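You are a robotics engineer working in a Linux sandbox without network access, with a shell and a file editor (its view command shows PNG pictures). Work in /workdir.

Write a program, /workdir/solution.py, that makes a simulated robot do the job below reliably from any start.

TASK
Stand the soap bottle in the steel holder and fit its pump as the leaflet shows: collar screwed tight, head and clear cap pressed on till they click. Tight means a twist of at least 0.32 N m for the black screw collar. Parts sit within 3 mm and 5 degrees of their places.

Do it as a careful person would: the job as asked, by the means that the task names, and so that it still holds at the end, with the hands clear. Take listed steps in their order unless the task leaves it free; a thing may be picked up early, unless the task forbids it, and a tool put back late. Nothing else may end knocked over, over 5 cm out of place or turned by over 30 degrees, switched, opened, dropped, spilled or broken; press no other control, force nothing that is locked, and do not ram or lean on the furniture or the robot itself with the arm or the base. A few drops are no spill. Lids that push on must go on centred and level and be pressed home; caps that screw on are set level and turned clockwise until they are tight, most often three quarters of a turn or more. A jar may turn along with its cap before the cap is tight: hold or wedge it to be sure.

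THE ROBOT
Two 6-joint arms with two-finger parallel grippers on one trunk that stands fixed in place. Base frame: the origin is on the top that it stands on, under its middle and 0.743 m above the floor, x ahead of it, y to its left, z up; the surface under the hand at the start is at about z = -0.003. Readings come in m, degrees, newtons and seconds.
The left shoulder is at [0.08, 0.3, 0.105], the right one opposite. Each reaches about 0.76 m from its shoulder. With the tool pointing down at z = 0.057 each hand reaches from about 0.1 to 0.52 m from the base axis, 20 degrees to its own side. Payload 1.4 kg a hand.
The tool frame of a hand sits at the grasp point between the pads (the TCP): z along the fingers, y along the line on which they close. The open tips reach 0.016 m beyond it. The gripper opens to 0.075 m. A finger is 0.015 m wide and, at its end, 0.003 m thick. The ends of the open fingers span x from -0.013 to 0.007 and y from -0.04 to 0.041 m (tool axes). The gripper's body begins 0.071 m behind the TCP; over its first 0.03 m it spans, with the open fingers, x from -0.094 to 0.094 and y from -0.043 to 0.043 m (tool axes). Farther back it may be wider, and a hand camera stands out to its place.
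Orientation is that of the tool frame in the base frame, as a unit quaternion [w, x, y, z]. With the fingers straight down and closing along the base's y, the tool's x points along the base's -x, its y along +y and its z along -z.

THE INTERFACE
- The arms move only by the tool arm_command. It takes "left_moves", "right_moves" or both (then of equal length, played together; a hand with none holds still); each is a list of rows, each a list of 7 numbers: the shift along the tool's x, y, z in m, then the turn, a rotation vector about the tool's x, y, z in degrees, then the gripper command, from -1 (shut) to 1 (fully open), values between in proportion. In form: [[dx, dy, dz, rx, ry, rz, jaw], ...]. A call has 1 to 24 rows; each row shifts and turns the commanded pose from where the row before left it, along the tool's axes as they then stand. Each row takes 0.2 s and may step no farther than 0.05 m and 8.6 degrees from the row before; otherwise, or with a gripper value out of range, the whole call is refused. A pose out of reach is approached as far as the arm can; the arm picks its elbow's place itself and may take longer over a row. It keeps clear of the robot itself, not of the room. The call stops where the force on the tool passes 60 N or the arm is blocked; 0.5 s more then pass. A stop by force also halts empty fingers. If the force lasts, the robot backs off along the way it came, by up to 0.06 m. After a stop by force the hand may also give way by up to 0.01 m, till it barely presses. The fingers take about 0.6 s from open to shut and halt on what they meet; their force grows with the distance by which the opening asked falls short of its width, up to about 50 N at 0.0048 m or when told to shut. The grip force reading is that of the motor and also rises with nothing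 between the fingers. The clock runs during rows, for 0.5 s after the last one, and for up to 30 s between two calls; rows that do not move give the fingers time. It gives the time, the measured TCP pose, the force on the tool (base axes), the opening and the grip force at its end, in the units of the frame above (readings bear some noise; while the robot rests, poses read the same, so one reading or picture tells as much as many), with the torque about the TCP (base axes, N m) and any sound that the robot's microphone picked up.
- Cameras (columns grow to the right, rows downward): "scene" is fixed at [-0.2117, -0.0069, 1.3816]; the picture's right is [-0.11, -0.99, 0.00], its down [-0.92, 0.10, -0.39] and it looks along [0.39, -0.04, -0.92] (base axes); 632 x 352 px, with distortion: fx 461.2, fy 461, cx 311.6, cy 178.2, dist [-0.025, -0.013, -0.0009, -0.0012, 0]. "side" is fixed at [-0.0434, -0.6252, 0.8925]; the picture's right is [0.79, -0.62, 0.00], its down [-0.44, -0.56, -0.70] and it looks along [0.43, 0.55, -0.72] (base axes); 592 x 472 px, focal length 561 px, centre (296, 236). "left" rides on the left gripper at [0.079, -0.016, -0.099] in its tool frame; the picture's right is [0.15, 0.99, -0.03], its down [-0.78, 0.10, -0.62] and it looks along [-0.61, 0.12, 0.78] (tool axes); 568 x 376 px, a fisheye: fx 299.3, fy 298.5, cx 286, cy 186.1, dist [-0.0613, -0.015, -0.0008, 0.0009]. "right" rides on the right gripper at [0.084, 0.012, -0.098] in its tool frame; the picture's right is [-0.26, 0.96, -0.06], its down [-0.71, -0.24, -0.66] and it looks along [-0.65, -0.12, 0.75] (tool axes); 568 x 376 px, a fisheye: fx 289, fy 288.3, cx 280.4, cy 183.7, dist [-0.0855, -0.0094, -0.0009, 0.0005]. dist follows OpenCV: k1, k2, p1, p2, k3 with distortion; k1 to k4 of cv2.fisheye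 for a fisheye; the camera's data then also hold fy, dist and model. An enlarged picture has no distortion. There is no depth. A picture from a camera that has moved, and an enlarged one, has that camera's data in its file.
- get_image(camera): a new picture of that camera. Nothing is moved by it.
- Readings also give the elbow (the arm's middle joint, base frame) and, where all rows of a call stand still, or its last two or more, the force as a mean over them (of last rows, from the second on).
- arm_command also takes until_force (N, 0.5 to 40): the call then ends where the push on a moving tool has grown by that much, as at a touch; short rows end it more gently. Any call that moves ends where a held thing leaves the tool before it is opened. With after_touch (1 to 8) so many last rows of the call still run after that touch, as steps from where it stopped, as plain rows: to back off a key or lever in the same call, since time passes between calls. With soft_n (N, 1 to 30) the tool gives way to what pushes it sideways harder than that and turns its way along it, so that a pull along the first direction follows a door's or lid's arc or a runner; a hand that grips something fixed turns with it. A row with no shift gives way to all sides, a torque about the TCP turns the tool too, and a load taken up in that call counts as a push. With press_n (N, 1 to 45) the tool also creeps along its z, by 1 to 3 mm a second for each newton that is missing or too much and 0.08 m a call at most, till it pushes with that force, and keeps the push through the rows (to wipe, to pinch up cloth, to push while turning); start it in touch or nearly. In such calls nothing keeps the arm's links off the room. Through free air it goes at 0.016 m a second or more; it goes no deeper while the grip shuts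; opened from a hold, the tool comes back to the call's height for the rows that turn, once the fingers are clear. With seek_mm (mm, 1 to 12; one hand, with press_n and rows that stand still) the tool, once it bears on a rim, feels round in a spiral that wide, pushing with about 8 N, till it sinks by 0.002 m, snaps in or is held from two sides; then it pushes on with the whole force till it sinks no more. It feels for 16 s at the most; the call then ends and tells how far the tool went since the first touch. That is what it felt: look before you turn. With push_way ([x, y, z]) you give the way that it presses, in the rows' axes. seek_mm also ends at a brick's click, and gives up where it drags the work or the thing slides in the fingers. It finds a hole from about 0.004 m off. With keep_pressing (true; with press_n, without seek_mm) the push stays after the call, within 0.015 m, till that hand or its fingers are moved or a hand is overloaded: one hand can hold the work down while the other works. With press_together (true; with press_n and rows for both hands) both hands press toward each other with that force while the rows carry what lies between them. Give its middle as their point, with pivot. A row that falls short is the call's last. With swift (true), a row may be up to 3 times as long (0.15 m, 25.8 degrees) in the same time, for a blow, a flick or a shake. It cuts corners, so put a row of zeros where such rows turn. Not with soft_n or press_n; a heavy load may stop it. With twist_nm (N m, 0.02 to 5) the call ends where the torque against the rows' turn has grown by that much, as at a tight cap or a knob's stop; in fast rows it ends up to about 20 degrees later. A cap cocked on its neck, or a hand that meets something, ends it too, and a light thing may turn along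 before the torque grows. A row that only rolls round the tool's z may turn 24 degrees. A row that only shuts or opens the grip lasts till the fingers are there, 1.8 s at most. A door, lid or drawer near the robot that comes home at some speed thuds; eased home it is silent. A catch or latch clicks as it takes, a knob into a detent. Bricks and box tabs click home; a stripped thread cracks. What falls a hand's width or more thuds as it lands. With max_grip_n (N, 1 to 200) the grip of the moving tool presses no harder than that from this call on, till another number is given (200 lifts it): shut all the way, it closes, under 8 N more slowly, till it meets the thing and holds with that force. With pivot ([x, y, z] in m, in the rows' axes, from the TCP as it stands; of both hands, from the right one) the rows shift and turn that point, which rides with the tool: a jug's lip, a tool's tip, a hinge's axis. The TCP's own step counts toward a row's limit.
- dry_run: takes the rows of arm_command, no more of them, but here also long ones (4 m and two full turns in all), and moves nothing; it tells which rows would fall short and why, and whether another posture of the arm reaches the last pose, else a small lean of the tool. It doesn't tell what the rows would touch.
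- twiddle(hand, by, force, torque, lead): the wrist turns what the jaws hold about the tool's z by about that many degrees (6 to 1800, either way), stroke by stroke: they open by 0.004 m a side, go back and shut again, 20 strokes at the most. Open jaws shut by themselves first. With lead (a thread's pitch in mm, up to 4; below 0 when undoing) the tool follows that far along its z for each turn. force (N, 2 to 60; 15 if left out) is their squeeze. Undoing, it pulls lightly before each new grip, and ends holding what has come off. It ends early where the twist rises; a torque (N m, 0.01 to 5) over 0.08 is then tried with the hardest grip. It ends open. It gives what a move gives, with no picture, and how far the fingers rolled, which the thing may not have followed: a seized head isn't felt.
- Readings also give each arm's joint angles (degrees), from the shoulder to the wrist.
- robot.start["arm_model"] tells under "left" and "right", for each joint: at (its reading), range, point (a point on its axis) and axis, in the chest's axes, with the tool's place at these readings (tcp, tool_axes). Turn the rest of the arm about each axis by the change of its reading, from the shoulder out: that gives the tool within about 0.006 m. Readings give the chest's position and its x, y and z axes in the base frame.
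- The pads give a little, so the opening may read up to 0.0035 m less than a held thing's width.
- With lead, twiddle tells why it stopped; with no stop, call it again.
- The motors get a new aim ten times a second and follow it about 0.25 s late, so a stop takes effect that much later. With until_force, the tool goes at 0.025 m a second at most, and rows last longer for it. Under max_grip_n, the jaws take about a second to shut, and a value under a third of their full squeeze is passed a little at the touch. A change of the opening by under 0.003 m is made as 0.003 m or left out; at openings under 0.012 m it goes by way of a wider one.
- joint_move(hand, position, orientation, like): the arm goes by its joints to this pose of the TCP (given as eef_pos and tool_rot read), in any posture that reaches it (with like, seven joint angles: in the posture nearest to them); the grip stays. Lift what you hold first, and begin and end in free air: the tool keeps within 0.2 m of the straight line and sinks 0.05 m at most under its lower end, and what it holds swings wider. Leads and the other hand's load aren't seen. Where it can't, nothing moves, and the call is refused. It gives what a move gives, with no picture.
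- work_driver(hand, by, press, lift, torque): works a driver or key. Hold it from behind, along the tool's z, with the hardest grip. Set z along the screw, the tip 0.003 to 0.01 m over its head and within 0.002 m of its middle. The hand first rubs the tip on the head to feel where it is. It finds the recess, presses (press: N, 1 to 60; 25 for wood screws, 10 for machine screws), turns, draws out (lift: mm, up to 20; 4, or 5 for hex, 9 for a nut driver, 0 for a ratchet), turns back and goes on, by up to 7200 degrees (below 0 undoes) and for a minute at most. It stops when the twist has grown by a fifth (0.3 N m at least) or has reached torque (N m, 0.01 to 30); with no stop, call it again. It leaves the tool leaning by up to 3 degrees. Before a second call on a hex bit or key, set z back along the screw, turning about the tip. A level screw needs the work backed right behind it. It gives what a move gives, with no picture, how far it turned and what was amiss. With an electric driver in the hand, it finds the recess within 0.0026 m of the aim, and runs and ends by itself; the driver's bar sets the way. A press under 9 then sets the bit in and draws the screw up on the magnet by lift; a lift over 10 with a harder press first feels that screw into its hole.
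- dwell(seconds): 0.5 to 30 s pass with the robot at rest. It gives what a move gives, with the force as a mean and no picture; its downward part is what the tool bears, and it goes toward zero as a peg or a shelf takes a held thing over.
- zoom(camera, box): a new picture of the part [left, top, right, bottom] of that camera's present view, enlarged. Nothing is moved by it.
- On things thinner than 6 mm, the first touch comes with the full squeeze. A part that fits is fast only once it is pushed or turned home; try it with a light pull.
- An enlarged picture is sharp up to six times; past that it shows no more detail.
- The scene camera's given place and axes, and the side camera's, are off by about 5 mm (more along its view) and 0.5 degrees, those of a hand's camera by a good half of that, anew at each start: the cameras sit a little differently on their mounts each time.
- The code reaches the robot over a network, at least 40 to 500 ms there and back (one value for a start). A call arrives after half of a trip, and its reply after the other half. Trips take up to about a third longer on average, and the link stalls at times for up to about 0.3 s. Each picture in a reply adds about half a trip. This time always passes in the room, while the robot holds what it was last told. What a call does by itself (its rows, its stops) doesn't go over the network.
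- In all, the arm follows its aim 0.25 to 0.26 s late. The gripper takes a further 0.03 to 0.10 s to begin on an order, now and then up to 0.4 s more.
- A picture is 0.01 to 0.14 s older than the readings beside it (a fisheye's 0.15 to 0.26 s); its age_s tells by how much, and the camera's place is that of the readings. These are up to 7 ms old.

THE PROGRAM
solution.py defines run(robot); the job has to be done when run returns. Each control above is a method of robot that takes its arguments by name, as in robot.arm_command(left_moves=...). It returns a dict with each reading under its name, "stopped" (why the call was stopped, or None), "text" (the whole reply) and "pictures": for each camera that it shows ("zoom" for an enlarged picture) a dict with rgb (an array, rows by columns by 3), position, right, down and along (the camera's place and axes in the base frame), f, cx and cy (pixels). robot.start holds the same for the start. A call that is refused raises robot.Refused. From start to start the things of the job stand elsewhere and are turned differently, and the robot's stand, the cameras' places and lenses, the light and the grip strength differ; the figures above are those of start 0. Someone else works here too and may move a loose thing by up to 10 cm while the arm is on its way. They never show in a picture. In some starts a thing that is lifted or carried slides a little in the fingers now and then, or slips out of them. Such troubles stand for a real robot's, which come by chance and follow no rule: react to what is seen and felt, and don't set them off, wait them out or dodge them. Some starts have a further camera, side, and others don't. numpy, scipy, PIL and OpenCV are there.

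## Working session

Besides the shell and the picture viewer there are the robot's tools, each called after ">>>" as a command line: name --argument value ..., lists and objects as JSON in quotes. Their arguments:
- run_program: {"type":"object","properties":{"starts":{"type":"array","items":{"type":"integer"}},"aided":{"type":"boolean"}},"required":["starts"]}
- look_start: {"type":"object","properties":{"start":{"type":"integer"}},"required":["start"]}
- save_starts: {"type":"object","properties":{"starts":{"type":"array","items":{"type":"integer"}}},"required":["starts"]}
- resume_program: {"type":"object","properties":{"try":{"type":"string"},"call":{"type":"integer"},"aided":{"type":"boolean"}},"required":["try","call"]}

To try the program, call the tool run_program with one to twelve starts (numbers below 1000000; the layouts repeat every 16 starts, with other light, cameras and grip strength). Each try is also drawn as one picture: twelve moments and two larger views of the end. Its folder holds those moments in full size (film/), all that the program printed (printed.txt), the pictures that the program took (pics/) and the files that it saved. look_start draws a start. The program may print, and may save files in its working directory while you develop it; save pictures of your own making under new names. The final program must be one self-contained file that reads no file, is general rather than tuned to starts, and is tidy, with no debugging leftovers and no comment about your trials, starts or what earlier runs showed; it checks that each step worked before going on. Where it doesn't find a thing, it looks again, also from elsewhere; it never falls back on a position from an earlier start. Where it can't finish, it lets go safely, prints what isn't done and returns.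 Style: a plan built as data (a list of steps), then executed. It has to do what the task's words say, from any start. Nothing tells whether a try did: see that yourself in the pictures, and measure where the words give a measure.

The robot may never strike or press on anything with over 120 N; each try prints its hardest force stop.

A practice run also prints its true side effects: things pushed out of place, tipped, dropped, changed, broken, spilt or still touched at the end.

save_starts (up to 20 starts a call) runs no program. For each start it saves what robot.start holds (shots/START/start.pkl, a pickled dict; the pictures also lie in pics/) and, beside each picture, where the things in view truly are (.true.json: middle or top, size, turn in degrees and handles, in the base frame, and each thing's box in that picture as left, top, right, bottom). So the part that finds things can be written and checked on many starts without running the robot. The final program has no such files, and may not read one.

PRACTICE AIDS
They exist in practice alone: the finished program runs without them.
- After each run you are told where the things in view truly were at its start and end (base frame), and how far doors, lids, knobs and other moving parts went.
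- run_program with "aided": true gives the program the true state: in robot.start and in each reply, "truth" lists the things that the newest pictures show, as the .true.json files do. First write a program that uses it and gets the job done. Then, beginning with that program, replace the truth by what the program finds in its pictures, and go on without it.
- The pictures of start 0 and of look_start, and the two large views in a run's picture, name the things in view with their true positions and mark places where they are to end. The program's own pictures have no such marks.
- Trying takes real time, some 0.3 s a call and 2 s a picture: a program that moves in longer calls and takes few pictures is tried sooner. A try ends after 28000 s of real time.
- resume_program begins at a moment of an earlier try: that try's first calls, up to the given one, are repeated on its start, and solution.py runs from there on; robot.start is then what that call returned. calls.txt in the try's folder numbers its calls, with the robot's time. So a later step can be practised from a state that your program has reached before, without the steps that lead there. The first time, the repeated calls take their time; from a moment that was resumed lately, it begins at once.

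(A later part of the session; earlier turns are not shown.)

```bash
cd /workdir && cat src/82_inspect.py
```

```text
# ---------------------------------------------------------------- close looks

def lay(views, cameras, part, pose, spread, others=()):
    """Fits a part, and other things that stay about put, to several views at once.

    Gives the Match and the poses of the cameras, of the part and of the others.
    """
    middle = part.middle(pose)
    starts = ([(middle, camera, doubts(1.0 if len(views) > 1 or others else 0.05, 0.2)) for camera in cameras]
              + [(middle, pose, spread)]
              + [(other.middle(), other.pose, [*doubts(0.4, 0.01)[:5], 2 * DEG]) for other in others])

    def poses(values):
        return [about(point, from_steps(steps)) @ start
                for (point, start, _), steps in zip(starts, values.reshape(-1, 6))]

    def arrange(values):
        found = poses(values)
        return found[:len(views)], list(map(Thing.body, (part, *others), found[len(views):]))
    match = fit(views, arrange, np.ravel([start[2] for start in starts]), (14, 12, 10, 8, 6, 5, 4, 3, 2))
    return match, poses(match.values)


def correct(view, things, point):
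    """Sets a view's camera right by known things, if they show well enough: the correction."""
    match = resect(view, list(map(Thing.body, things)), point, 3, 0.4)
    correction = about(point, from_steps(match.values * (match.score > 0.35)))
    view.pose = correction @ view.pose
    return correction


def reconcile(views, part, poses):
    """From a part's pose in each view by itself, one for all: slightly moved cameras, and that pose."""
    middles = np.array([part.middle(pose) for pose in poses])
    rays = unit(middles - [place(view.pose) for view in views])
    across = [np.eye(3) - 0.999 * np.outer(ray, ray) for ray in rays]
    common = np.linalg.solve(sum(across), sum(map(np.dot, across, middles)))
    moves = np.clip(list(map(np.dot, across, common - middles)), -3 * MM, 3 * MM)
    cameras = [shift(*move) @ view.pose for move, view in zip(moves, views)]
    return cameras, shift(*common - middles[0]) @ poses[0]


def slide_over(views, part, pose, reach):
    """The same, after the part has been slid to its best place in each view."""
    return reconcile(views, part, [shift(*slide(view, [part.body(pose)], part.middle(pose), reach)) @ pose
                                   for view in views])


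def lid_sign(view, camera, cap, pose):
    """How clearly a view shows the cap's closed end about where a pose puts it: that end has two rims."""
    frame, arc = cap.body(pose).frame, ring(1, 0, 360)
    eye = apply(inv(frame), place(camera))
    arc = arc[arc[:, :2] @ unit(eye[:2]) * np.sign(48 * MM - eye[2]) > 0.25]

    def contrast(radius, height):
        rim = (radius * arc + height * UP) * MM
        pixels, normals = edge_pixels(view.lens, inv(camera) @ frame, rim, np.cross(UP, arc))
        outside, inside = sample(view.smooth, [pixels + 2 * normals, pixels - 2 * normals])
        return norm(np.median(outside - inside, axis=0))
    return max(min(contrast(16.35, height), contrast(18.6, height + 2.5))
               for height in np.arange(43, 51.3, 0.25))


def best_spin(views, cameras, part, pose):
    """A part's pose, spun about its axis to where the views bear it out best."""
    def support(spun):
        return fit(views, lambda _: (cameras, [part.body(spun)]), [], ()).support
    return max((pose @ turn_z(spin * DEG) for spin in np.arange(0, 360, 2.5)), key=support)


def recognise(views, part, point):
    """How a part rests near a point: the Match, its pose, and whether that is beyond doubt."""
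    def fitted(cameras, pose):
        match, (*cameras, pose) = lay(views, cameras, part, pose, doubts(3, 8))
        return match.support, match, cameras, pose

    def both_ways(pose):
        return pose, about(part.middle(pose), turn(math.pi * axis(pose, 0))) @ pose
    poses = [at(point - part.middle(rest), rest) for rest in part.fine_rests + part.rare_rests]
    guesses, found = [], []
    for results in zip(*(sweep(view, part, poses, 0.022, 60, by_colour=0) for view in views)):
        scores, slid = zip(*results)
        guesses.append((sum(scores), *reconcile(views, part, slid)))
    for _, cameras, pose in best_first(guesses):
        if len(found) < 8 and sum(axis(pose) @ axis(other) > 0.9 for *_, other in found) < 3:
            found.append(fitted(cameras, pose))
    *_, cameras, pose = best_first(found)[0]
    for way in both_ways(pose):
        for start, moved in ((cameras, way), slide_over(views, part, way, 8 * MM)):
            found.append(fitted(start, best_spin(views, start, part, moved)))
    support, match, cameras, pose = best_first(found)[0]
    if not part.shape.opaque:
        (more, pose), (less, _) = best_first(
            (sum(lid_sign(*seen, part, way) for seen in zip(views, cameras)), way) for way in both_ways(pose))
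        return match, pose, more > 1.8 * less + 0.015
    rivals = [rival for rival, *_, other in found if axis(pose) @ axis(other) < 0.9]
    return match, pose, all(support > 1.2 + rival for rival in rivals)


def close_view(bench, part, point, earlier):
    """A hand's view of a part near a point, if it can be from another side than earlier views."""
    def cost(least, sight):
        apart = min([55 * DEG, *(angle_between(sight, point - place(view.pose)) for view in earlier)])
        return abs(angle_between(sight, -UP) - 45 * DEG) - apart if apart >= least * DEG else np.inf
    distances = part.shape.radius + np.array([0.19, 0.22, 0.27])
    for least, arm in itertools.product((15, 0), bench.nearest_first(point)):
        bench.park(bench.other(arm))
        if bench.look_from(arm, point, distances, functools.partial(cost, least)):
            return bench.view(arm, point, part.shape.radius + 0.024, [part])
    return None


def inspect(bench, part):
    """Looks at a part from nearby till it is clear how it rests; False if it isn't there."""
    views, point, seen = [], part.middle(), False
    proof = np.interp(part.shape.radius, (0.018, 0.025), (0.58, 0.47))  # small shapes fit more by chance
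    while len(views) < 4 and (view := close_view(bench, part, point, views)):
        views.append(view)
        if len(views) > 1:
            match, pose, sure = recognise(views[-3:], part, point)
            seen = match.scores[-1].max() > 0.3 and match.score > 0.38
            if seen:
                point = part.middle(pose)
                sunk = bench.ground(point)[2] - part.heights(pose)[0]
                part.pose = shift(z=sunk * (0 < sunk < 4 * MM)) @ pose
                if sure and match.score > proof:
                    return True
            elif match.scores.max() < 0.38 or len(views) > 2:
                return False
    return seen and match.score > proof - 0.03 and (sure or abs(sunk) < 8 * MM)


def locate(bench, part):
    """Finds a part where it was last seen, or else wherever a camera shows it now."""
    if part.pose is not None and inspect(bench, part):
        return
    part.pose = None
    for view in outlooks(bench):
        for _, part.pose in itertools.islice(sightings(bench, view, part), 3):
            if inspect(bench, part):
                return
        part.pose = None
    raise Setback(f"the {part.name} is nowhere to be seen")


def locate_stack(bench):
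    """Finds the holder anew, with all that stands in it."""
    holder, things = bench.stack[0], bench.things
    whole = Thing(holder.name, joined([thing.body() for thing in bench.stack]), holder.colour,
                  holder.rough_rests, holder.fine_rests)
    whole.pose, whole.size = holder.pose, holder.size
    bench.things = {thing.name: thing for thing in (*things.values(), whole) if thing not in bench.stack}
    try:
        locate(bench, whole)
    finally:
        bench.things = things
    turned = turn_z(wrap(heading(axis(inv(holder.pose) @ whole.pose, 0)), 90 * DEG))
    moved = shift(*(whole.middle() - whole.middle(holder.pose))[:2]) @ about(place(holder.pose), turned)
    for thing in bench.stack:
        thing.pose = moved @ thing.pose


def slips(arm, pose):
    """Poses to which a held part may have come by sliding down between the pads or swinging about them."""
    pads, closing = apply(arm.tool, PADS), axis(arm.tool, 1)
    return [about(pads, turn(closing * swing * DEG)) @ shift(z=-drop * MM) @ pose
            for drop in range(0, 49, 8) for swing in (-14, 0, 14)]


def measure(bench, arms, part, tilt, stack=()):
    """Measures a part that is in or under the first of the hands, with the stack if it is over it."""
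    def best_fit(starts):
        return max((lay(views, cameras, part, pose, [*doubts(3, tilt)[:5], 4 * DEG], stack)
                    for cameras, pose in starts), key=lambda result: result[0].support)
    arm, subjects = arms[0], [part, *stack]
    if arm.load is part:
        part.pose = arm.tool @ arm.hold
    point = (part.middle() + stack[-1].top) / 2 if stack else part.middle()
    radius = norm(part.middle() - point) + min(part.shape.radius, 0.05) + 0.016
    views = [bench.view(viewer, point, radius, subjects) for viewer in arms]
    starts = [([view.pose for view in views], part.pose)]
    if stack:
        for view in views:
            correct(view, stack, point)
        starts.append(([view.pose for view in views],
                       views[0].pose @ inv(arm.mount) @ arm.hold if arm.load is part else part.pose))
    cameras, expected = starts[-1]
    match, poses = best_fit([*starts, (cameras, slide_over(views, part, expected, 0.012)[1])])
    if arm.load is part and match.scores[:, 0].mean() < 0.42:
        slipped = best_fit((cameras, pose) for pose in slips(arm, expected))
        if slipped[0].support > match.support + 1:
            match, poses = slipped
    seen = match.scores.max(axis=0)
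    if seen[0] < 0.3 or stack and seen[1:].max() < 0.35:
        raise Setback(f"the {part.name if seen[0] < 0.3 else stack[-1].name} isn't seen where it should be")
    for viewer, camera in zip(arms, poses if stack else ()):
        viewer.drift = camera @ inv(viewer.tool @ viewer.mount) @ viewer.drift
    for thing, pose in zip(subjects, poses[len(arms):]):
        thing.pose = pose
    if arm.load is part:
        arm.hold = inv(arm.tool) @ part.pose
```

View /workdir/runs/065_start126/m004_rhead.jpg

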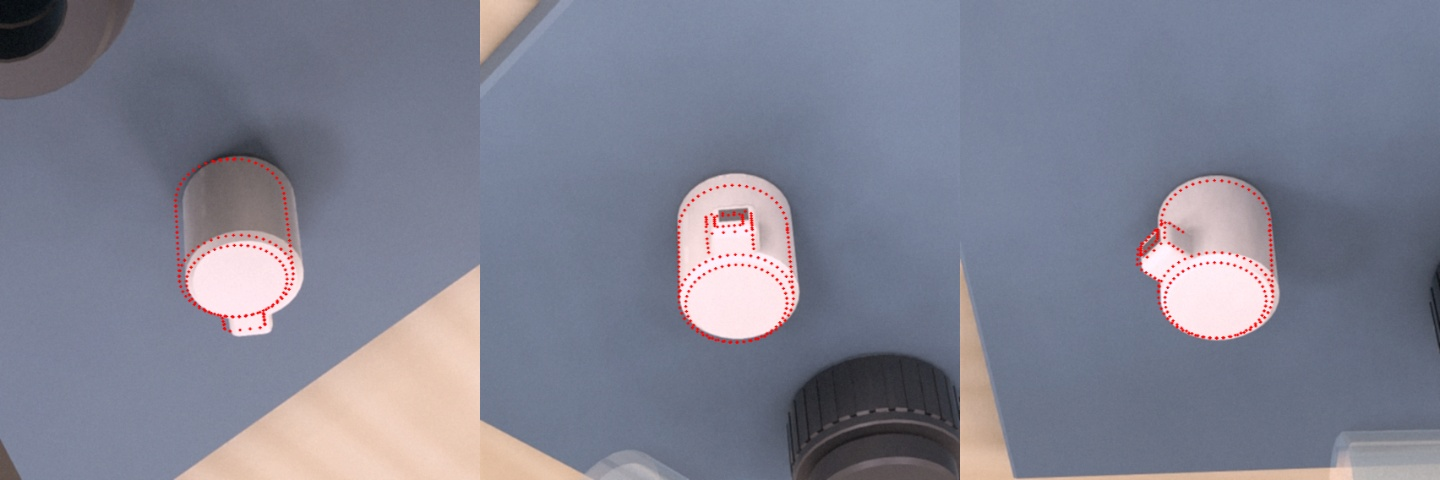

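View /workdir/runs/065_start126/film.png

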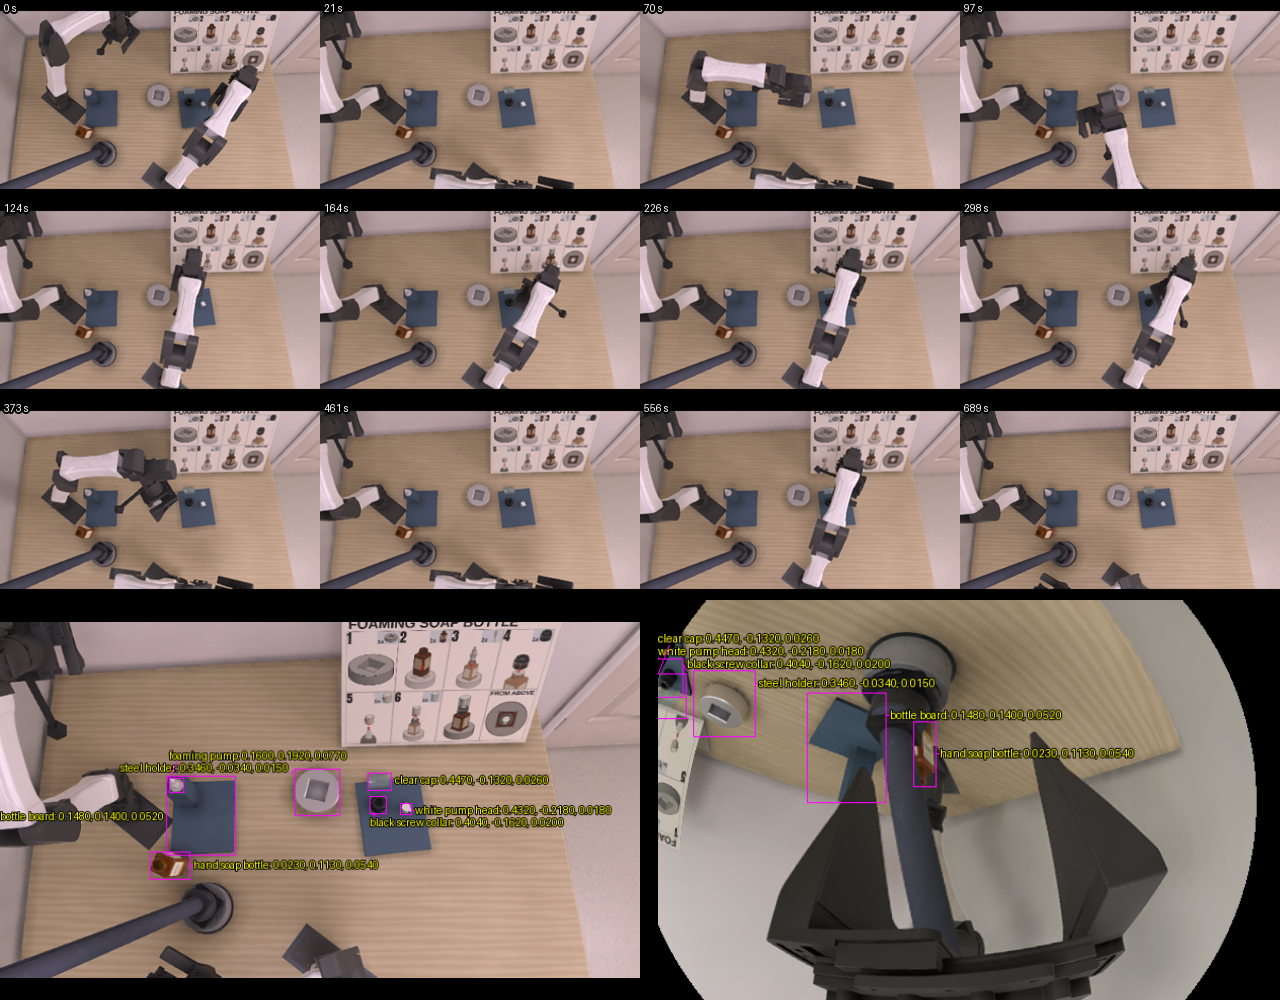

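```bash
cd /workdir && cat dev/st.py && cat dev/x18.py && ls runs/*/rec*.pkl | wc -l && ls -d runs/06* | tr '\n' ' ' && df -h /workdir | tail -1
```

```text
import re,glob,collections,numpy as np
R=collections.defaultdict(list);M=collections.defaultdict(list)
for f in glob.glob('runs/05[89]_*/log.txt')+glob.glob('runs/06*/log.txt'):
    L=open(f).read().split('\n');held=0
    for i,l in enumerate(L):
        if m:=re.match(r'  recog \d+ (\w+) #\d+ \[(.*?)\] sup (\S+)',l):
            R[m[1]].append((np.mean(list(map(float,m[2].split()))),float(m[3])))
        if l.startswith(' plan '): held=0;first=1
        if 'gripped' in l or l.startswith('=='): held=1
        if (m:=re.match(r'  meas \d+ (\w+) #\d+ sc \[(.*?)\]  at',l)): M[m[1],held].append(float(m[2]))
for k,v in R.items(): v=np.array(sorted(v));print(k,len(v),' '.join('%d/%.0f'%(100*a,b) for a,b in v if a<.62))
for k,v in sorted(M.items()): print(k,len(v),' '.join('%d'%(100*a) for a in sorted(v)[:14]))
_carry=carry_out
def print(*a): log('SETBACK' if 'Setback' in a[0] else 'PRINT',CLK[1],*a,[x.name for x in traceback.extract_tb(sys.exc_info()[2]) if x.name!='g'][1:])
def carry_out(b,step):
    if not hasattr(b,'inst'): b.inst=1;instrument(b);take(b.robot.start)
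    try: r=_carry(b,step)
    except Exception: log('Error',traceback.format_exc()[-1500:]);r=False
    if step.action.__name__ in('set_on','screw_tight','press_on'): state(b)
    return r
979
runs/060_start105 runs/061_start112 runs/062_start106 runs/063_start114 runs/063_start115 runs/063_start116 runs/063_start117 runs/063_start118 runs/063_start119 runs/063_start120 runs/063_start121 runs/063_start122 runs/063_start123 runs/064_start102 runs/064_start120 runs/064_start130 runs/064_start131 runs/064_start136 runs/064_start137 runs/064_start152 runs/064_start153 runs/064_start168 runs/064_start184 runs/065_start120 runs/065_start124 runs/065_start125 runs/065_start126 runs/065_start127 runs/065_start128 runs/065_start129 runs/065_start131 runs/065_start137 runs/065_start152 /dev/vda        252G   19G   63G  23% /
```

```bash
cd /workdir && cat src/50_fit.py && cat src/10_geom.py | sed -n 1,200p
```

```text
# ---------------------------------------------------------------- laying shapes over pictures

# score: the share of edge points that are borne out; scores: the same by view and body;
# support: how far their number stands out from what chance would give
Match = namedtuple("Match", "values score scores support")


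def visible_edges(body, eye, bodies, screens=()):
    """The edge points of a body, and their tangents, that neither bodies nor screens hide."""
    points, tangents = body.shape.outline(apply(inv(body.frame), eye))
    covers = [(other, -0.15 * MM) for other in bodies] + list(screens)
    for other, margin in covers:
        back = inv(other.frame)
        shown = ~other.shape.hides(apply(back @ body.frame, points), apply(back, eye), margin)
        points, tangents = points[shown], tangents[shown]
    return points, tangents


def edge_pixels(lens, frame, points, tangents):
    """Pixels and picture normals of edge points; the frame leads into the camera's."""
    pixels = lens_pixels(lens, apply(frame, points))
    along = unit(lens_pixels(lens, apply(frame, points + 1e-5 * tangents)) - pixels)
    return pixels, along[:, ::-1] * [1, -1]


def fit(views, arrange, spread, reaches=(8, 5, 3, 2), start=None):
    """Finds the values for which bodies' edges lie best on those of the pictures.

    arrange(values) gives the views' camera poses and the bodies. The values are expected to
    lie within `spread` of zero. Each round looks for edges within its reach, in pixels.
    """
    spread = np.asarray(spread, float)
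    values = np.zeros(len(spread)) if start is None else np.array(start, float)
    for number, reach in enumerate((*reaches, None)):
        cameras, bodies = arrange(values)
        if number % 3 == 0:
            edges = {(v, b): visible_edges(body, place(cameras[v]), bodies, view.screens(cameras[v]))
                     for v, view in enumerate(views) for b, body in enumerate(bodies)}
        varied = [arrange(values + 1e-3 * step) for step in np.diag(spread)] if reach else []
        rows, tally = [], np.zeros((len(views), len(bodies), 2))
        for (v, b), (points, tangents) in edges.items():
            view, frame = views[v], inv(cameras[v]) @ bodies[b].frame
            pixels, normals = edge_pixels(view.lens, frame, points, tangents)
            shown = view.holds(pixels)
            if shown.sum() < 4:
                continue
            points, pixels, normals = points[shown], pixels[shown], normals[shown]
            offsets, clear = view.nearest_edges(pixels, normals, reach or 3)
            seen = apply(frame, points)
            blur = math.hypot(1.1, 0.2 * MM * view.lens["f"] / np.median(norm(seen, axis=1)))
            tally[v, b] = np.sum(clear * np.exp(-(offsets / blur) ** 2)), len(points)
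            if reach:
                moved = lens_pixels(view.lens, seen[:, None] + 1e-6 * np.eye(3)) - pixels[:, None]
                slopes = np.einsum("nij,nj->ni", moved, normals) / 1e-6
                changes = np.array([(inv(c[v]) @ o[b].frame - frame)[:3].ravel() for c, o in varied])
                levers = slopes[:, :, None] * np.c_[points, np.ones(len(points))][:, None]
                rows.append(np.c_[levers.reshape(-1, 12) @ changes.T / 1e-3, offsets,
                                  clear / (4 * blur ** 2 + reach ** 2)])
        if rows:
            table = np.vstack(rows)
            slopes, offsets, trust = table[:, :-2], table[:, -2], table[:, -1]
            step = np.zeros(len(spread))
            for _ in range(5):
                weights = trust / (1 + ((slopes @ step - offsets) / (0.35 * reach)) ** 2)
                step = np.linalg.solve(slopes.T * weights @ slopes + np.eye(len(spread)),
                                       slopes.T @ (weights * offsets) - values / spread)
            values = values + step * spread
    met, count = tally[..., 0], tally[..., 1]
    return Match(values, met.sum() / (count.sum() + 10), met / (count + 10),
                 np.sum(met - 0.33 * count) / math.sqrt(count.sum() + 10))


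def edge_scores(view, bodies, span, shrink, screened=True):
    """How well bodies' edges meet a picture's, for each shift within a span of shrunk pixels."""
    maps, window = view.edge_maps(shrink), (2 * span + 1, 2 * span + 1)
    screens = view.screens(view.pose) if screened else []
    found = [edge_pixels(view.lens, inv(view.pose) @ body.frame,
                         *visible_edges(body, place(view.pose), bodies, screens)) for body in bodies]
    pixels, normals = (np.vstack(part) for part in zip(*found))
    directions = np.round(np.arctan2(normals[:, 1], normals[:, 0]) / math.pi * len(maps)) % len(maps)
    cells = np.c_[directions, (pixels + 0.5) / shrink][view.holds(pixels)].astype(int)
    cells = set(map(tuple, cells.tolist()))
    return sum((cv2.getRectSubPix(maps[direction], window, cell) for direction, *cell in cells),
               np.zeros(window, np.float32)) / 255 / (len(cells) + 10)


def outline_scores(view, body, colour, span, shrink):
    """The same for its outline: along what share of it the inside is nearer to the colour."""
    hull = cv2.convexHull(np.float32(view.pixels(apply(body.frame, body.shape.points)) / shrink))[:, 0]
    low = hull.min(axis=0)
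    size = np.minimum(hull.max(axis=0) - low, 200).astype(int) + 2
    stencil = cv2.fillConvexPoly(np.zeros(size[::-1], np.float32), np.int32((hull - low) * 16), 1, 8, 4)
    window = cv2.warpAffine(view.patches(colour, shrink), np.c_[np.eye(2), span + 0.5 - low],
                            size + 2 * span)
    return cv2.matchTemplate(window, stencil, cv2.TM_CCORR) / cv2.arcLength(hull, True)


def summit(scores, shrink):
    """The best of such scores and its shift in pixels, small shifts being favoured a little."""
    away = np.linspace(-1, 1, len(scores)) ** 2
    _, best, _, where = cv2.minMaxLoc(scores * (1 - 0.04 * (away + away[:, None])))
    return best, (np.array(where) - len(scores) // 2) * shrink


def slide(view, bodies, point, reach):
    """The shift across the line of sight, within a reach, that best lays bodies near a point on a picture."""
    scale = view.magnification(point)
    shrink = max(2, round(reach * scale / 30))
    _, moved = summit(edge_scores(view, bodies, int(reach * scale / shrink) + 1, shrink), shrink)
    return view.pose[:3, :2] @ moved / scale
# ---------------------------------------------------------------- poses (4 x 4 matrices)

def turn(vector):
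    """The pose that turns by a rotation vector."""
    result = np.eye(4)
    result[:3, :3] = cv2.Rodrigues(np.array(vector, float))[0]
    return result


def shift(x=0.0, y=0.0, z=0.0):
    result = np.eye(4)
    result[:3, 3] = x, y, z
    return result


def turn_x(angle):
    return turn([angle, 0, 0])


def turn_y(angle):
    return turn([0, angle, 0])


def turn_z(angle):
    return turn([0, 0, angle])


def scaled(factor):
    return np.diag([factor, factor, factor, 1.0])


def place(pose):
    return pose[:3, 3].copy()


def axis(pose, index=2):
    return pose[:3, index].copy()


def at(point, pose):
    """The orientation of a pose, put at a point."""
    result = pose.copy()
    result[:3, 3] = point
    return result


def apply(pose, points):
    return np.asarray(points) @ pose[:3, :3].T + pose[:3, 3]


def from_steps(steps):
    """The pose for three shifts and a rotation vector."""
    return at(steps[:3], turn(steps[3:6]))


def to_steps(pose):
    return np.r_[pose[:3, 3], Rotation.from_matrix(pose[:3, :3]).as_rotvec()]


def doubts(distance, angle):
    """Spreads for the six steps of a pose, from mm and degrees."""
    return [distance * MM] * 3 + [angle * DEG] * 3


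def about(point, rotation):
    """A rotation carried out about a point."""
    return shift(*point) @ rotation @ shift(*-np.asarray(point))


def unit(vectors):
    return vectors / (norm(vectors, axis=-1, keepdims=True) + 1e-12)


def angle_between(a, b):
    return math.atan2(norm(np.cross(a, b)), np.dot(a, b))


def align(a, b):
    """The smallest rotation that takes direction a to direction b."""
    normal = np.cross(a, b)
    if norm(normal) < 1e-9:
        normal = np.cross(a, np.roll(a, 1) + [0.1, 0.2, 0.4])
    return turn(unit(normal) * angle_between(a, b))


def heading(vector):
    return math.atan2(vector[1], vector[0])


def wrap(angle, period=2 * math.pi):
    return (angle + period / 2) % period - period / 2


def straight(start, end, step, step_angle=6 * DEG):
    """Poses along the straight way from start (left out) to end."""
    rotation = to_steps(inv(start) @ end)[3:]
    way = place(end) - place(start)
    count = int(max(norm(way) / step, norm(rotation) / step_angle)) + 1
    return [at(place(start) + way * part, start @ turn(rotation * part))
            for part in np.arange(1, count + 1) / count]


def hand_pose(point, facing, lean=0.0, roll=0.0):
    """A tool pose: fingers down, then leant so that they point toward the heading `facing`."""
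    return at(point, turn_z(facing) @ turn_y(math.pi - lean) @ turn_z(roll))
```

```bash
cd /workdir && cat dev/dbg.py && cat dev/ld.py && ls dev && cat dev/par.sh
```

```text
import pickle,time,traceback,sys
np.set_printoptions(precision=2,suppress=True,linewidth=190)
LOG=open('log.txt','w')
def log(*a,p=print): p(*a,file=LOG,flush=True)
NM={'bottle board':'rack','cap board':'board'}
TRUTH={}
def take(r):
    for t in r.get('truth') or []: TRUTH[NM.get(t['name'],t['name'].split()[-1])]=t
def truth(robot):
    if not TRUTH: return
    for c in ('side','scene'):
        if c in robot.start['pictures']: take(robot.get_image(camera=c))
def err(t,pose=None):
    if t.name not in TRUTH or (t.pose is None and pose is None): return '?'
    pose=t.pose if pose is None else pose;tr=TRUTH[t.name]
    m=apply(t.body(pose).frame,t.shape.middle);c=np.array(tr['centre'])
    if t.name=='leaflet': c=apply(at(c,turn_z(tr['yaw']*DEG)),-np.array(tr['size'])/2);m=place(pose)
    return '%s%s t%d/%d'%(t.name,((m-c)*1000).round(0).astype(int),angle_between(axis(pose),UP)/DEG,tr['tilt'])
def draw(view,bodies,cam=None):
    cam=view.pose if cam is None else cam
    im=(255*np.clip(view.rgb/np.percentile(view.rgb,99.7),0,1)**0.8).astype(np.uint8)
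    for b in bodies:
        P,D=visible_edges(b,place(cam),bodies,view.screens(cam))
        for u in lens_pixels(view.lens,apply(inv(cam)@b.frame,P)):
            if np.abs(u).max()<3000: cv2.circle(im,tuple(np.round(u*8).astype(int)),9,(255,0,0),-1,cv2.LINE_AA,3)
    return im
def keep(name,im): cv2.imwrite(name+'.jpg',im[...,::-1])
def plain(v): return dict(pic=v.lens,T=v.pose)
CLK=[0,0];SHOT=[0];LAST={}
def state(b):
    if not TRUTH: return
    truth(b.robot);h=np.array(TRUTH['holder']['centre'])
    log('TRUE',*['%s%s y%d t%d'%(n,((np.array(TRUTH[n]['centre'])-h*(n!='holder'))*1000).round().astype(int),TRUTH[n]['yaw'],TRUTH[n]['tilt']) for n in ('holder','bottle','pump','collar','head','cap') if n in TRUTH])
def shot(tag,views,bodies,cams):
    SHOT[0]+=1;ims=[cv2.resize(draw(v,bodies,c),(480,480)) for v,c in zip(views,cams)];keep('m%03d_%s'%(SHOT[0],tag),np.hstack(ims));return '#%d'%SHOT[0]
def dump(b):
    keep=lambda o:{k:v for k,v in vars(o).items() if isinstance(v,(np.ndarray,float,bool,int))}
    pickle.dump(dict(start=b.robot.start,bench=keep(b),cams=b.cameras,arms=[keep(a) for a in b.arms],things={n:keep(t) for n,t in b.things.items()},stack=[t.name for t in b.stack],calls=CLK[1]),open('state%d.pkl'%CLK[1],'wb'))
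def restore(robot,path):
    d=pickle.load(open('/workdir/runs/'+path+'.pkl','rb'));now=dict(robot.start);robot.start.update(d['start']);b=Bench(robot)
    vars(b).update(d['bench']);b.cameras=d['cams'];b.stack=[b.things[n] for n in d['stack']];CLK[1]=d['calls']
    for a,v in zip(b.arms,d['arms']): vars(a).update(v);q=a.q;a.note(now);log('restored',(a.q-q)/DEG)
    for n,v in d['things'].items(): vars(b.things[n]).update(v)
    instrument(b);take(now);return b
def instrument(b):
    G=globals();R=b.robot
    class P:
        def __getattr__(s,k):
            f=getattr(R,k)
            if k not in('arm_command','zoom','get_image','dwell','dry_run'): return f
            def g(**kw):
                r=f(**kw);CLK[1]+=1;CLK[0]=r.get('clock',CLK[0])
                if r.get('stopped') or r.get('heard'): log('   !!',CLK,r.get('stopped'),r.get('heard'))
                if k!='dry_run' and 'out of reach' in r['text']: log('   OOR',[l for l in r['text'].split('\n') if 'reach' in l],len(kw.get('left_moves') or kw['right_moves']),LAST.get('goal'))
                return r
            return g
    b.robot=P()
    for a in b.arms: a.robot=b.robot
    def wrapf(name,after=None,before=None,ns=G):
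        f=ns[name] if ns is G else getattr(ns,name)
        def g(*a,**k):
            if before: before(*a,**k)
            try: r=f(*a,**k)
            except Setback as e:
                if name=='measure': after(None,*a,**k)
                raise
            if after: after(r,*a,**k)
            return r
        g.__name__=name
        if ns is G: G[name]=g
        else: setattr(ns,name,g)
    def mf(part,h): m=misfit(b,part,h);return 'side %.1f z %.1f tilt %.1f spin %.1f'%(m[0]*1e3,m[1]*1e3/b.scale+h,m[2]/DEG,m[3]/DEG)
    wrapf('lay',lambda r,views,cams,part,pose,spread,others=():(LAST.get('views') is not views or r[0].support>LAST['r'][0].support) and LAST.update(r=r,views=views,things=[part,*others]))
    def am(r,bench,arms,part,tilt,stack=()):
        m,P=LAST['r'];n=len(arms);a=arms[0]
        log('  meas',CLK[1],part.name,shot(part.name,LAST['views'],[t.body(p) for t,p in zip(LAST['things'],P[n:])],P),'sc',m.scores[:,0],m.scores[:,-1] if stack else '',mf(part,0)+(' P%.2f'%(misfit(b,b.things['pump'],0)[1]*1e3/b.scale) if len(stack)>2 else '') if stack else 'at %s t%.0f'%((part.middle()*1000).round(1),part.tilt/DEG),'hold %s'%(apply(inv(a.tool),part.on_axis(part.grip.heights[0]))*1000).round(1))
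    wrapf('measure',am)
    def ar(r,views,part,point): log('  recog',CLK[1],part.name,shot('r'+part.name,views,[part.body(r[1])],[v.pose for v in views]),r[0].scores.ravel(),'sup %.1f'%r[0].support,r[2],(part.middle(r[1])*1000).round(),'t%d h%d'%(angle_between(axis(r[1]),UP)/DEG,heading(axis(r[1]))/DEG))
    def dr(views,part,point):
        if part.name in('head','cap','collar'):
            truth(b.robot);pickle.dump(dict(name=part.name,point=point,scale=b.scale,truth=TRUTH.get(part.name),ground=b.ground(point),views=[dict(pic=v.lens,T=v.pose,fingers=[r[0].frame for r in v.riders]) for v in views]),open('rec%d_%s.pkl'%(CLK[1],part.name),'wb'))
    wrapf('recognise',ar,dr)
    wrapf('plan_grasp',lambda r,bench,part:log(' plan',part.name,r[0].name,'direct' if r[2] is None else 'LAYOVER %d'%(r[2]/DEG),'q',(r[0].joints(r[1])/DEG).round(),'lean %d'%(angle_between(axis(r[1]),-UP)/DEG)))
    wrapf('watch',lambda r,*a:log(' watch',*[(x.name,(x.q/DEG).round()) for x in r]))
    wrapf('plan_screwing',lambda r,*a:log(' screw',r[0].name,'arc',len(r[1])*6-6,'helper',(b.other(r[0]).joints(r[2])/DEG).round()))
    wrapf('push',lambda r,a,p,f:log('  push',CLK[1],f,'click' if r else '','F',a.force),ns=Arm)
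    wrapf('grip',lambda r,a,w,f=200:w<a.opening-.002 and log('  gripped %.1f'%(a.opening*1000)),ns=Arm)
    wrapf('travel',None,lambda b,a,q:LAST.update(goal=((a.q/DEG).round(),(q/DEG).round())),ns=Bench)
    TQ=[]
    wrapf('note',lambda r,a,rep:TQ.append(a.torque[2]),ns=Arm)
    wrapf('stroke',lambda r,a,*k:log('  stroke',CLK[1],r,' '.join('%d'%(100*t) for t in TQ),'F',a.force),lambda *a:TQ.clear())
    for n in ('set_on','screw_tight','press_on'): wrapf(n,None,lambda bench,part,n=n:log('==',n,part.name,CLK,'cpu %d rss %d'%(time.process_time(),__import__('resource').getrusage(0).ru_maxrss/1024)) or dump(b))
    wrapf('fit',lambda r,views,*a:len(views)>6 and log('calib',len(views),np.sort(r.scores[:-1].T)[:,-2],r.scores[-1],'least',r.scores.max(1).min()))
    wrapf('survey',lambda r,b:truth(b.robot) or log('survey',CLK,*[err(t) for t in b.things.values()]))
    wrapf('inspect',lambda r,b,t:r or log(' not there',t.name,CLK[1]))
    wrapf('plan_view',lambda r,rob,name,cam:log(' planview',name,CLK[1]) or keep('plan%d'%CLK[1],r.rgb))
    wrapf('stand_down',lambda r,b:log(' stood down',CLK[1]) or state(b))
    PLAN[:]=[s._replace(action=G[s.action.__name__]) for s in PLAN]
import sys; sys.path.insert(0,'dev')
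from mock import *
import mock
def load(path,k):
    d=pickle.load(open('runs/'+path+'.pkl','rb'));R=Mock(k%16);R.start=d['start'];R.r.update({k:v for k,v in R.start.items() if k!='pictures'});R.r.update(stopped=None,text='');b=Bench(R);mock.K=k
    vars(b).update(d['bench']);b.stack=[b.things[n] for n in d['stack']]
    for a,v in zip(b.arms,d['arms']):
        vars(a).update(v);a.SLACK=a.SLACK*0;a.aim=a.q;T=a.chain.tool(a.q);R.r[a.name+'_eef_pos']=place(T);R.r[a.name+'_tool_rot']=np.roll(Rotation.from_matrix(T[:3,:3]).as_quat(),1)
    for n,v in d['things'].items(): vars(b.things[n]).update(v)
    return b
if __name__=='__main__':
    b=load('039_start21/state192',21);c=b.things['cap'];c.pose=shift(*np.array([.565,-.18,.012])-c.middle())@c.pose
    P=Arm.play
    def pl(a,aims,*x,**k):
        print(a.name,a.q/DEG,aims[-1]/DEG,[int(1000*gaps_to(a.bodies(u,a.opening),[b.things['leaflet'].body()])[0]) for u in aims],place(a.tool_at(aims[-1]))*1000);P(a,aims,*x,**k)
    Arm.play=pl
    mock.locate(b,c);c.pose=None;print(b.floor,b.room(b.arms[1],b.arms[1].q,b.obstacles(b.arms[1])));b.park(*b.arms)
base.py
bd.py
cal0.py
cal1.py
co.py
co2.py
co3.py
co4.py
co5.py
co6.py
cp.py
cp2.py
cp3.py
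cp4.py
cp5.py
cp6.py
cp7.py
cp8.py
cs.py
cv.py
d.py
dbg.py
dr.py
dr2.py
ed.py
fing.py
g.py
geo.py
geo2.py
geo3.py
hd.py
kin.py
last.sh
ld.py
lf.py
lib.py
lm.py
lu.py
m.py
mock.py
mont.py
mosaic.py
oc.py
par.sh
pick.py
rect.py
rp.py
s.sh
sc.py
show.py
st.py
state.pkl
sv.py
t.py
tr.py
truth.txt
vis0.py
w72.py
w73.py
w74.py
x1.py
x10.py
x11.py
x12.py
x13.py
x14.py
x15.py
x16.py
x17.py
x18.py
x19.py
x2.py
x20.py
x21.py
x22.py
x23.py
x24.py
x25.py
x26.py
x27.py
x28.py
x3.py
x4.py
x5.py
x6.py
x7.py
x8.py
x9.py
xlib.py
#!/bin/bash
# dev/par.sh script args... : splits args over two processes
export OMP_NUM_THREADS=1; S=$1; shift; A=(); B=(); i=0
for x in "$@"; do if ((i++%2)); then B+=($x); else A+=($x); fi; done
python3 $S "${A[@]}" > /tmp/o0 2>&1 & python3 $S "${B[@]}" > /tmp/o1 2>&1; wait; cat /tmp/o0 /tmp/o1 | sort -n -s -k1,1
```

```bash
cd /workdir && cat src/75_survey.py && cat src/95_plan.py
```

```text
# ---------------------------------------------------------------- finding the things

FIELD = np.array([[-0.05, -0.56], [0.70, 0.48]])  # the corners of the part of the table that is searched
LANDMARKS = ("holder", "rack", "board")


def plan_view(robot, name, camera, scale=1500):
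    """The table as a fixed camera sees it, pieced together and redrawn as a plan."""
    whole = robot.get_image(camera=name)["pictures"][name]
    xs, ys = (np.arange(far - 2 / scale, near, -5 / scale) for near, far in FIELD.T)
    points = apply(inv(camera), np.dstack([*np.meshgrid(xs, ys, indexing="ij"), np.outer(xs, 0 * ys)]))

    def redrawn(picture):
        fine = cv2.resize(np.float32(lens_pixels(picture, points)), None, fx=5, fy=5)
        height, width, _ = picture["rgb"].shape
        return sample(picture["rgb"], fine), cv2.inRange(fine, (0, 0), (width - 1, height - 1)) > 0
    pixels, size = lens_pixels(whole, points), np.array(whole["rgb"].shape[1::-1])
    tile = size * whole["f"] / (scale * norm(place(camera) - [*FIELD.mean(axis=0), 0]))
    low, high = (np.clip(bound(pixels, axis=(0, 1)), 0, size) for bound in (np.min, np.max))
    counts = np.ceil((high - low) / tile / 0.97).astype(int)
    rough, covered = redrawn(whole)
    plan = rough.copy()
    for corner in itertools.product(*map(np.linspace, low, np.maximum(high - tile, low), counts)):
        box = np.r_[corner, np.minimum(corner + tile, size)]
        if np.all((pixels > box[:2]) & (pixels < box[2:]), axis=2).sum() > 80:
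            part, inside = redrawn(robot.zoom(camera=name, box=box.tolist())["pictures"]["zoom"])
            gain = np.median(rough[inside] / (part[inside] + 0.5), axis=0)
            plan[inside] = np.minimum(gain * part[inside], 255)
    return level_view(plan, place(camera), scale, covered)


def level_view(plan, eye, scale, shown):
    """A plan of the table as the view of a camera that looks straight down."""
    plan[~shown] = np.median(plan[shown], axis=0)
    cy, cx = (FIELD[1] - eye[:2]) * scale
    view = View({"rgb": plan, "f": scale * eye[2], "cx": cx, "cy": cy},
                at(eye, turn_z(-90 * DEG) @ turn_x(math.pi)))
    view.open = cv2.erode(np.float32(shown), None, iterations=6)
    return view


def outlooks(bench):
    """Views of the table from one place after another, for as long as more are wanted."""
    def cleared(view):
        view.blank([bench.stand, *(body for arm in bench.arms for body in arm.bodies(arm.q, arm.opening))], 5)
        for thing in bench.resting():
            view.leave_out(thing.body())
        return view
    for name, camera in bench.cameras.items():
        bench.park(*bench.arms)
        yield cleared(plan_view(bench.robot, name, camera))
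    for spot in block((0.17, 0.38), (-0.28, -0.01, -0.46, 0.26), [bench.table]):
        for arm in bench.nearest_first(spot):
            bench.park(bench.other(arm))
            if bench.look_from(arm, spot, (0.36, 0.42, 0.3), slanted(arm.bearing(spot), 70 * DEG)):
                yield cleared(arm.view(spot, 0.2))
                break


def pump_in_post(bench, view, pose):
    """The score and pose of the pump in the post of a rack that stands at a pose."""
    post = apply(bench.things["rack"].body(pose).frame, POST * MM)
    return refine(view, bench.things["pump"], shift(*post), 3)


def likeness(tone, other):
    """How alike two colours are (0 to 1); their hues count for more than their lightness."""
    apart = np.subtract(tone, other)
    return 1 / (1 + (apart.mean() / 0.35) ** 2 + (apart.std() / 0.06) ** 2)


def first_panel(view, leaflet, pose):
    """How sure it is that a pose is that of the leaflet's corner: its lines don't go on to the left,
    bold numerals head the panels, and the paper's colour ends there."""
    def patch(xs, ys):
        return apply(pose @ LEAFLET_FACE, block(xs, ys, (0,)) * MM)
    signs = [1 - refine(view, leaflet, pose @ shift(-0.1), 4)[0] / 0.65]
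    for left in (6, 105):
        tones = sample(view.smooth, [view.pixels(patch(range(left, left + 28), range(100, 138)))])
        signs.append(np.ptp(np.percentile(tones.mean(axis=2), (5, 50))) / 0.6)
    paper = view.tone(patch(range(10, 170, 5), range(10, 130, 5)))
    beside = patch(range(-70, -10, 5), (2, 5)), patch(range(20, 100, 5), (-30, -12))
    return min(signs) * (1.7 - 1.4 * max(likeness(view.tone(points), paper) for points in beside))


def backing(bench, view, thing, pose):
    """How much, besides its edges, speaks for a thing being at a pose (0 to 1)."""
    if thing.name == "rack":
        return pump_in_post(bench, view, pose)[0]
    if thing.name == "leaflet":
        return first_panel(view, thing, pose)
    frame, points = thing.body(pose).frame, thing.shape.points
    tone = view.tone(apply(frame, 0.6 * points + 0.4 * points.mean(axis=0)))
    return likeness(tone - view.ground_tone, thing.colour)


def sightings(bench, view, thing):
    """The scores and poses with which a view may show a thing, the likeliest first."""
    rack = bench.things["rack"]
    if thing.name == "pump" and rack.pose is not None:  # the rack may have been moved with it
        for _, where in itertools.chain([(1, rack.pose)], itertools.islice(sightings(bench, view, rack), 1)):
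            score, pose = pump_in_post(bench, view, where)
            if score > 0.42:
                rack.pose = where
                yield score, pose
                break
    others = [other.body() for other in bench.resting([thing])]

    def possible(pose):
        return (all(shape.gaps(apply(inv(frame), [thing.middle(pose)]))[0] > 0 for shape, frame in others)
                and bench.stand.shape.gaps(thing.middle(pose)[None])[0] > 0.02
                and any(norm(place(pose) - arm.chain.base) < 0.575 for arm in bench.arms)
                and all(norm(place(pose) - point) > 0.03 for point in thing.not_at))
    step = max(0.12 * view.pose[2, 3], 0.05)
    spots = block(*(np.arange(near + step / 2, far, step) for near, far in FIELD.T), [bench.table])
    found = [(0.7 * score + 0.3 * backing(bench, view, thing, pose), pose) for score, pose
             in search(view, thing, spots[view.holds(view.pixels(spots))], 0.55 * step, possible)]
    yield from (entry for entry in best_first(found) if entry[0] > 0.3)


def survey(bench):
    """Looks for all things, from one outlook after another till leaflet and landmarks show clearly."""
    def missing(*names):
        return [thing for thing in map(bench.things.get, names) if thing.pose is None]
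    faint = []
    for view in outlooks(bench) if missing(*LANDMARKS) else ():
        for thing in missing(*bench.things):
            for score, pose in itertools.islice(sightings(bench, view, thing), 1):
                view.leave_out(thing.body(pose))
                if score < 0.47 and thing.name in LANDMARKS:
                    faint.append((score, thing, pose))
                else:
                    thing.pose = pose
        if not missing("leaflet", *LANDMARKS):
            break
    for _, thing, pose in best_first(faint):
        if thing.pose is None:
            thing.pose = pose
    for thing in missing(*LANDMARKS):
        raise Setback(f"the {thing.name} is nowhere to be seen")
# ---------------------------------------------------------------- the plan

def raise_hands(bench):
    """Lifts both hands straight up, clear of whatever stands beside them."""
    for arm, height in itertools.product(bench.arms, (0.15, 0.21)):
        if arm.tool[2, 3] < height - 0.01:
            arm.rise(height - arm.tool[2, 3])


Step = namedtuple("Step", "aim action parts")
PLAN = [
    Step("raise the hands", raise_hands, []),
    Step("find the things on the table", survey, []),
    Step("measure the arms by their cameras", calibrate, []),
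    Step("find the clear cap", locate, ["cap"]),
    Step("find the head", locate, ["head"]),
    Step("find the collar", locate, ["collar"]),
    Step("stand the bottle in the holder", set_on, ["bottle"]),
    Step("put the pump into the bottle", set_on, ["pump"]),
    Step("set the collar on the neck", set_on, ["collar"]),
    Step("screw the collar tight", screw_tight, ["collar"]),
    Step("see how the holder stands now", locate_stack, []),
    Step("set the head on the pump", set_on, ["head"]),
    Step("press the head till it clicks", press_on, ["head"]),
    Step("set the clear cap on the collar", set_on, ["cap"]),
    Step("press the clear cap till it clicks", press_on, ["cap"]),
]
TRIES = 8


def carry_out(bench, step):
    """Tries a step till it has worked; after each setback the hands are freed. False if it never does."""
    troubles = Setback, bench.robot.Refused, ValueError, cv2.error
    for arm in bench.arms:
        arm.mishaps.clear()
    for attempt in range(TRIES):
        try:
            if attempt:
                stand_down(bench)
                if step.parts:
                    locate_stack(bench)
            step.action(bench, *(bench.things[name] for name in step.parts))
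            return True
        except troubles as trouble:
            print(f"Setback in the step '{step.aim}': {trouble}.")
    with contextlib.suppress(*troubles):
        stand_down(bench)
    return False


def run(robot):
    bench = Bench(robot)
    for number, step in enumerate(PLAN):
        if not carry_out(bench, step):
            print("Not done: " + "; ".join(step.aim for step in PLAN[number:]) + ".")
            return
    print("The bottle stands in its holder with pump, collar, head and cap fitted.")
```

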